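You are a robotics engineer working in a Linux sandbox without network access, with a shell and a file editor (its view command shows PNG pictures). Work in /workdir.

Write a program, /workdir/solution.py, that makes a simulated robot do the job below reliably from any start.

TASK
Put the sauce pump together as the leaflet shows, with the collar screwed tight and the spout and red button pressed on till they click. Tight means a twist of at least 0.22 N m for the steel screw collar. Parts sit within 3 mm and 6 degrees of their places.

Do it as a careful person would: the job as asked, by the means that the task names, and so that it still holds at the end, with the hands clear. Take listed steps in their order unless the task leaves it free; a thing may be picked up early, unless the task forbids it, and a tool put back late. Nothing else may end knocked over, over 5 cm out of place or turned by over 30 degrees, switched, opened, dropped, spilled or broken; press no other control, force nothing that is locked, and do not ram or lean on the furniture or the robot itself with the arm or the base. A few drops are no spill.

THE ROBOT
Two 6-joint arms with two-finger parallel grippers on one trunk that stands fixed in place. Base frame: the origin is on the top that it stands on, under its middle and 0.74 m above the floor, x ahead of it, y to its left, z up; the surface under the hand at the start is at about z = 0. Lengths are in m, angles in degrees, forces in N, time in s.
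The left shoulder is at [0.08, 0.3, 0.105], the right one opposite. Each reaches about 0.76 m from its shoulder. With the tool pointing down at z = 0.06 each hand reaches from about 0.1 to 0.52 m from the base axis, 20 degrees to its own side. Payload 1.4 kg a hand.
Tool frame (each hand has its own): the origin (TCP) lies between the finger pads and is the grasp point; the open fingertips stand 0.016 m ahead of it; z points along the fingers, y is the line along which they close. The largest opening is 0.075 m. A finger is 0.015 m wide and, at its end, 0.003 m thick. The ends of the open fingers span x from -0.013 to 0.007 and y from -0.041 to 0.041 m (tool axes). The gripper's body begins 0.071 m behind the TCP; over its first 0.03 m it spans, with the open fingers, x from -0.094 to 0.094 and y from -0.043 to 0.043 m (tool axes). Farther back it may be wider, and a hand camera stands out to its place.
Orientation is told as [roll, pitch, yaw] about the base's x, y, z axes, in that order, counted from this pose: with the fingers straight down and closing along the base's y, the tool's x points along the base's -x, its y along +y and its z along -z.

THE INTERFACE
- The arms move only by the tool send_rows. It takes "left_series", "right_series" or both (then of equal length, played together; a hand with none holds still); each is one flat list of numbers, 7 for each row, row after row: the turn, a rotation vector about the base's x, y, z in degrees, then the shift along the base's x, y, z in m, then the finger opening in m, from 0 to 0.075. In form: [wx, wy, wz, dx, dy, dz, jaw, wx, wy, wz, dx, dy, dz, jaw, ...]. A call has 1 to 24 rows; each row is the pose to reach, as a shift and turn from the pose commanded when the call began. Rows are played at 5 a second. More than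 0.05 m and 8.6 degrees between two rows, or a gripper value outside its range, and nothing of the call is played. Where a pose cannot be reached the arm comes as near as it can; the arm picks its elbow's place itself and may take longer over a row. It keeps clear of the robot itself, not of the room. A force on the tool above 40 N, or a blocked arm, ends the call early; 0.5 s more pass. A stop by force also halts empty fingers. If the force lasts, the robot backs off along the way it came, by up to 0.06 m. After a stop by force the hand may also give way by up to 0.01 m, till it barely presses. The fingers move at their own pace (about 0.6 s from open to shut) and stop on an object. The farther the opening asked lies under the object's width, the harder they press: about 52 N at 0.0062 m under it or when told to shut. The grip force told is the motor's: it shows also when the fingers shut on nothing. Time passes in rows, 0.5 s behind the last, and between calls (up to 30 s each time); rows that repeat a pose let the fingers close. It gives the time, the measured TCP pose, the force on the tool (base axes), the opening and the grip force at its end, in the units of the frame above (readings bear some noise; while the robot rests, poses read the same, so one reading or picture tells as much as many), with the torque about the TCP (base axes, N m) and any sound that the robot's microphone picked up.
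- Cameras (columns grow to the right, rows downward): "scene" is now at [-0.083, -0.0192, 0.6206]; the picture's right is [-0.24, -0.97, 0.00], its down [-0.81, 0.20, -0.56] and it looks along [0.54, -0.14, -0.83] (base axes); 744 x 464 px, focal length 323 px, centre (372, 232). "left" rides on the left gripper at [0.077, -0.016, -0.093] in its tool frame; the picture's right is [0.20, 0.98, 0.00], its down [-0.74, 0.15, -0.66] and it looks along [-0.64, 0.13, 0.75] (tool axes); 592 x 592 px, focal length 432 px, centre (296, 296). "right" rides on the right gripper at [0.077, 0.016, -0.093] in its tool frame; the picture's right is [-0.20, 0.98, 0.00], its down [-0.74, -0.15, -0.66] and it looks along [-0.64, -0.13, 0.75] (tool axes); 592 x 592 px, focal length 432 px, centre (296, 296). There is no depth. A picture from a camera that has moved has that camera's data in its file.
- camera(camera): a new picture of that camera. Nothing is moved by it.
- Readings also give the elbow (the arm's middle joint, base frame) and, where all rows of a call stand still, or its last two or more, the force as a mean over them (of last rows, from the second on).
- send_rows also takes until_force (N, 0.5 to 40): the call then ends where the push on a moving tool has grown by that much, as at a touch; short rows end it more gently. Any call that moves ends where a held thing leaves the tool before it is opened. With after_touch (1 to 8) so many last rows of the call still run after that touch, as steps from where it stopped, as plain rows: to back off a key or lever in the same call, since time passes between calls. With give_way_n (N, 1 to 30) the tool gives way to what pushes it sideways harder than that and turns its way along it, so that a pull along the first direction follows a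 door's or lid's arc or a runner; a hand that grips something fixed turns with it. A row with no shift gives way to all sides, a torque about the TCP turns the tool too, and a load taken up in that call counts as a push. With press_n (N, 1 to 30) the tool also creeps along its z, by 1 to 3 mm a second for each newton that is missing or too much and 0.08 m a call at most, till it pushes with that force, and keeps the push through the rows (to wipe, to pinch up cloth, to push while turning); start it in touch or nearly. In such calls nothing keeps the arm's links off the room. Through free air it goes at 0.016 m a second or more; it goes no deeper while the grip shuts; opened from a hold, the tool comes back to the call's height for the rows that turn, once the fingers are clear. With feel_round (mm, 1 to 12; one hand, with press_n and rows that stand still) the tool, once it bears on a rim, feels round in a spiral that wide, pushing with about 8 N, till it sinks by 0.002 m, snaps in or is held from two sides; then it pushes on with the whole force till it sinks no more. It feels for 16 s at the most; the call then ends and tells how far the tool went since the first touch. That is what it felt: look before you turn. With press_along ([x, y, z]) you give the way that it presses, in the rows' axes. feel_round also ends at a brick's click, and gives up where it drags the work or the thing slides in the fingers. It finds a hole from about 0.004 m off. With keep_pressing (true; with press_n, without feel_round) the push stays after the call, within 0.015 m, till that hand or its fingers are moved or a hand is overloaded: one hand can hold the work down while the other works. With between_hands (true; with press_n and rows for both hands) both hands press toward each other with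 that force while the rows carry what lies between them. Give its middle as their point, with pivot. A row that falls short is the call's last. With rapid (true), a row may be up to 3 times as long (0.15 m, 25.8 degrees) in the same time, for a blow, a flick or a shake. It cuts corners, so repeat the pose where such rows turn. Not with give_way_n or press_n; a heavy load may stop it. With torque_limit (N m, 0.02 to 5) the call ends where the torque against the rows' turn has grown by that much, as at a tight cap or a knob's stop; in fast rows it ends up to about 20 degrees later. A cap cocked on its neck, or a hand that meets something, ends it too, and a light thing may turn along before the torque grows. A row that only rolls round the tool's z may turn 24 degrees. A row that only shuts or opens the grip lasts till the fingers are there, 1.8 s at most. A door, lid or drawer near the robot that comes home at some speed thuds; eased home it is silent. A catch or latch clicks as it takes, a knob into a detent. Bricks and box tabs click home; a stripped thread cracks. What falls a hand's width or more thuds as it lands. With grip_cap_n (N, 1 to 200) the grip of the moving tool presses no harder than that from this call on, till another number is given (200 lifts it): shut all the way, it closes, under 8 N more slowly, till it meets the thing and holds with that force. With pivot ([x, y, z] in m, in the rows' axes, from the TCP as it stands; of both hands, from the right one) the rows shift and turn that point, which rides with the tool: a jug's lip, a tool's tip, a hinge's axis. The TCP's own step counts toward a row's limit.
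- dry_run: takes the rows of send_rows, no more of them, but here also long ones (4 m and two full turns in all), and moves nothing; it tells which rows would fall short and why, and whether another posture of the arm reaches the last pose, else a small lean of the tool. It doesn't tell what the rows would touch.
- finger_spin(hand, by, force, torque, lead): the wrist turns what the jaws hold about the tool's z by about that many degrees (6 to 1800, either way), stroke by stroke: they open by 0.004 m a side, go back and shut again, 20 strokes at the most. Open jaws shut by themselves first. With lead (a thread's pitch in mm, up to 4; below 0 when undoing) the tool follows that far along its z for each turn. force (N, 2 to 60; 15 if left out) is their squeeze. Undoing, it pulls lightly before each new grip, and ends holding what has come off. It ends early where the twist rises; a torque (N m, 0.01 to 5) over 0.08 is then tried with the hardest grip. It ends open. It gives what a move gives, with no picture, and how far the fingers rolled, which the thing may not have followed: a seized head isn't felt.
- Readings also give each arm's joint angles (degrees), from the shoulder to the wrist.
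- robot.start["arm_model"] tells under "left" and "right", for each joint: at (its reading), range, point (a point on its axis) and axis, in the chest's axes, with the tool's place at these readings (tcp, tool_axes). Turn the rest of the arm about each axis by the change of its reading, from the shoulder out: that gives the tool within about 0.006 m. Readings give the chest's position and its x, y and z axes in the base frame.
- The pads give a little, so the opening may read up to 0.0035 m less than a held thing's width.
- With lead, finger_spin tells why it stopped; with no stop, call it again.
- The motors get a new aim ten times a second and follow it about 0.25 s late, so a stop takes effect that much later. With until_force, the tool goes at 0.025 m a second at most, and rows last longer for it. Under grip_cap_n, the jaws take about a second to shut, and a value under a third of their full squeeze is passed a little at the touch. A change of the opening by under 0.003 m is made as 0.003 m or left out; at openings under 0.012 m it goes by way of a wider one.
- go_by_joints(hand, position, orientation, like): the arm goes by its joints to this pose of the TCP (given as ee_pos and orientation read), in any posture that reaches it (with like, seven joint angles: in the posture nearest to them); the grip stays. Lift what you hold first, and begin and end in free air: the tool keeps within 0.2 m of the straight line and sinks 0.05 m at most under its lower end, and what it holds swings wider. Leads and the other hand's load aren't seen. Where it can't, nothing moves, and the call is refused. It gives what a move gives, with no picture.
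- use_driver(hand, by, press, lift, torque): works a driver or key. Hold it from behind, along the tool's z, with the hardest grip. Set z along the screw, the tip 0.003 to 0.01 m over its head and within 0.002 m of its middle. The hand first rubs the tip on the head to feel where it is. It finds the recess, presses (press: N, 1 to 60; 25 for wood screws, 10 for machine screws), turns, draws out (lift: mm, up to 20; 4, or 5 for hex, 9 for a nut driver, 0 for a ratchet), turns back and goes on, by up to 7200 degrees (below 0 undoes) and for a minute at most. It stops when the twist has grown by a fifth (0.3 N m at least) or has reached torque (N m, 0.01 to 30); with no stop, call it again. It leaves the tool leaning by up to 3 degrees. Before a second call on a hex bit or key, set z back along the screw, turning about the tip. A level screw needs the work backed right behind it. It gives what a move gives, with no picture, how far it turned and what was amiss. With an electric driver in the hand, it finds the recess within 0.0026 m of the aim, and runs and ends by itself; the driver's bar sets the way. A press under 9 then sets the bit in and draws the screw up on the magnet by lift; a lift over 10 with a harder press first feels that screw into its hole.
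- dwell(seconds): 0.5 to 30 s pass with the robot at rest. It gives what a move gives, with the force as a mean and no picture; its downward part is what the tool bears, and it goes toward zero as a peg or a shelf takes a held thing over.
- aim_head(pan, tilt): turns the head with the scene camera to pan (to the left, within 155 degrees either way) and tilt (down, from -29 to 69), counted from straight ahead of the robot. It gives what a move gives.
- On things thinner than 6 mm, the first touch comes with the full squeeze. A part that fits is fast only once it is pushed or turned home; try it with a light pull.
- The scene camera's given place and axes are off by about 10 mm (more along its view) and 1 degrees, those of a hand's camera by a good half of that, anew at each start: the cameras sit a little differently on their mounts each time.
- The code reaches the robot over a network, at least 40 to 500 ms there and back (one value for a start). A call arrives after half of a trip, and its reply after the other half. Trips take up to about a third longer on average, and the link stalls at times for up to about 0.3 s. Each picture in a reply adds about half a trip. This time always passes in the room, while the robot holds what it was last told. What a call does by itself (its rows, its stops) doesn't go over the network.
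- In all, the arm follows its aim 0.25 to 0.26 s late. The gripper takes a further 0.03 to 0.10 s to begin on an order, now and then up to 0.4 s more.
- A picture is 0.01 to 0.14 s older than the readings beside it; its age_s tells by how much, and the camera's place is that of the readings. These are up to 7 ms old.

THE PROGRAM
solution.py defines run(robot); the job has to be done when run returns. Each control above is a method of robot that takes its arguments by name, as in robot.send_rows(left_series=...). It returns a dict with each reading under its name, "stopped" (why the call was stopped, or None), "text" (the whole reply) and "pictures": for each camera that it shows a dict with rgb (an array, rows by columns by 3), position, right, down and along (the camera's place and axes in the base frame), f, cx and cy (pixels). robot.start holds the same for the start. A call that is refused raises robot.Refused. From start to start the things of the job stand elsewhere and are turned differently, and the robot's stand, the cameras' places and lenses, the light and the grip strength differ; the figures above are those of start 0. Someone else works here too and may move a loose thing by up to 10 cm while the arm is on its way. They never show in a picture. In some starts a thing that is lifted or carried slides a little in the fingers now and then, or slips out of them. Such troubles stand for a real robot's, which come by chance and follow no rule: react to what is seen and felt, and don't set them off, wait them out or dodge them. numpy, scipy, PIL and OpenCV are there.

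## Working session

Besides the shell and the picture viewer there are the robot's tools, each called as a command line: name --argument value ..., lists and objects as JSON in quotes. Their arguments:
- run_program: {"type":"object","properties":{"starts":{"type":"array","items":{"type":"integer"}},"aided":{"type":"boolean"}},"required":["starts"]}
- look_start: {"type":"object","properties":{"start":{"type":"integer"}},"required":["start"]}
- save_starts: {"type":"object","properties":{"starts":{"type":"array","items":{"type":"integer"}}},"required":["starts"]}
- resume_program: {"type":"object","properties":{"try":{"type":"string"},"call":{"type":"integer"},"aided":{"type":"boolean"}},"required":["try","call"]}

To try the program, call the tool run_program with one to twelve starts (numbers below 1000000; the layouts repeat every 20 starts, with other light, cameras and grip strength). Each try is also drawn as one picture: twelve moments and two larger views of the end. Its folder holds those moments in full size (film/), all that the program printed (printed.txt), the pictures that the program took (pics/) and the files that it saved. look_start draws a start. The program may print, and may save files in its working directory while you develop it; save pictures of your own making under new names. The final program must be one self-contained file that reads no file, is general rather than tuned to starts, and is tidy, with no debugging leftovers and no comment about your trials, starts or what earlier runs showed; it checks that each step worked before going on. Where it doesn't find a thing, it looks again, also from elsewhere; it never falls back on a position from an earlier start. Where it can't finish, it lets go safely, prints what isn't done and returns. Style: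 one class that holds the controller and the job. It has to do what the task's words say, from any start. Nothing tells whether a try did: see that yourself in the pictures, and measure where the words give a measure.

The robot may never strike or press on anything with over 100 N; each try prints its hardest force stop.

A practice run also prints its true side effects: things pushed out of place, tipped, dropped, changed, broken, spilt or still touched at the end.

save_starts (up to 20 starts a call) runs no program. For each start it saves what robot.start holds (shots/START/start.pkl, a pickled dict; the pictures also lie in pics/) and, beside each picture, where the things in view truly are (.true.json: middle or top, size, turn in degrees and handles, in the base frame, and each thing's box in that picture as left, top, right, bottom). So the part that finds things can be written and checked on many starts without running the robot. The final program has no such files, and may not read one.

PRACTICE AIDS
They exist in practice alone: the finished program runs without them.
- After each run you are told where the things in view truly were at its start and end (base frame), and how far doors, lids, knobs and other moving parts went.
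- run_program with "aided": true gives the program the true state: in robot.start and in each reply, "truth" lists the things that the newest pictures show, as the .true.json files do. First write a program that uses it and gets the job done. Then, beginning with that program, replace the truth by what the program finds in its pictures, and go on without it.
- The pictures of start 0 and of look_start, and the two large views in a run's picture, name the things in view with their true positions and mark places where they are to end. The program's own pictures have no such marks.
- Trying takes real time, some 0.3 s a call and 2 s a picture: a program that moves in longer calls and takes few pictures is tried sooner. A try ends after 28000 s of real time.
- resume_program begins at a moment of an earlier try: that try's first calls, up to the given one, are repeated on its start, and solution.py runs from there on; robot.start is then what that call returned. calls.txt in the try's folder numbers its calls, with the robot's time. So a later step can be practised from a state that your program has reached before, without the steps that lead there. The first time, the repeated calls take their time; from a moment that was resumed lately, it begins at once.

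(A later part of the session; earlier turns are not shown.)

View /workdir/v/m.png

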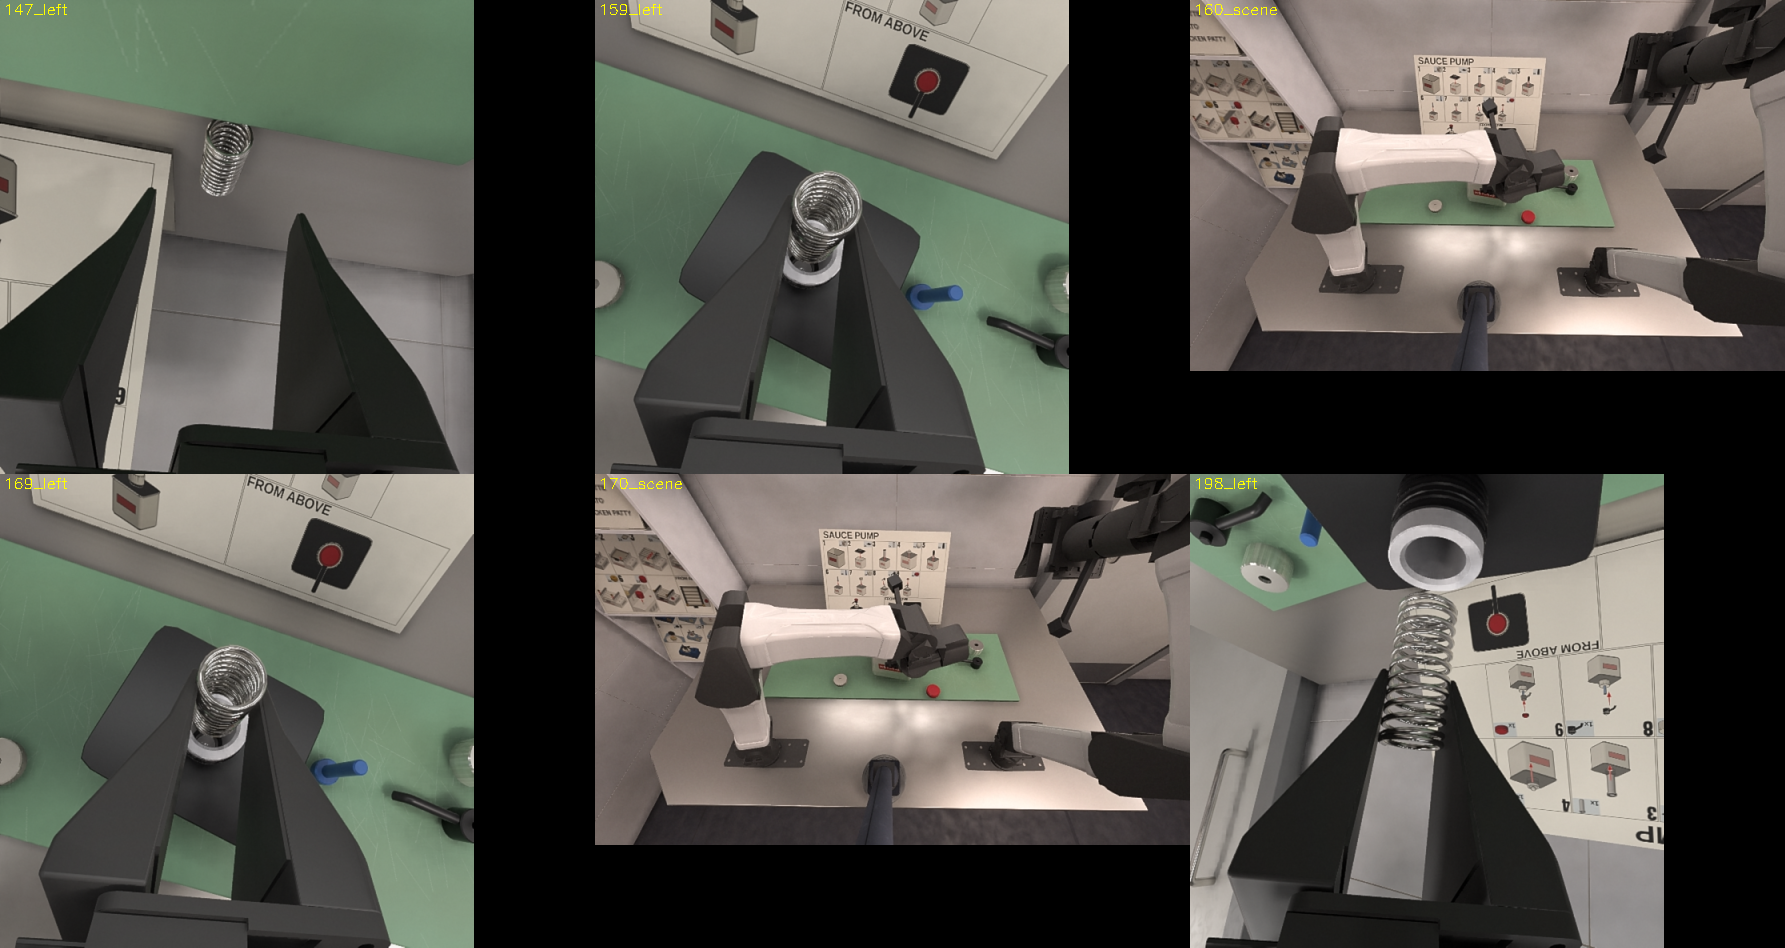

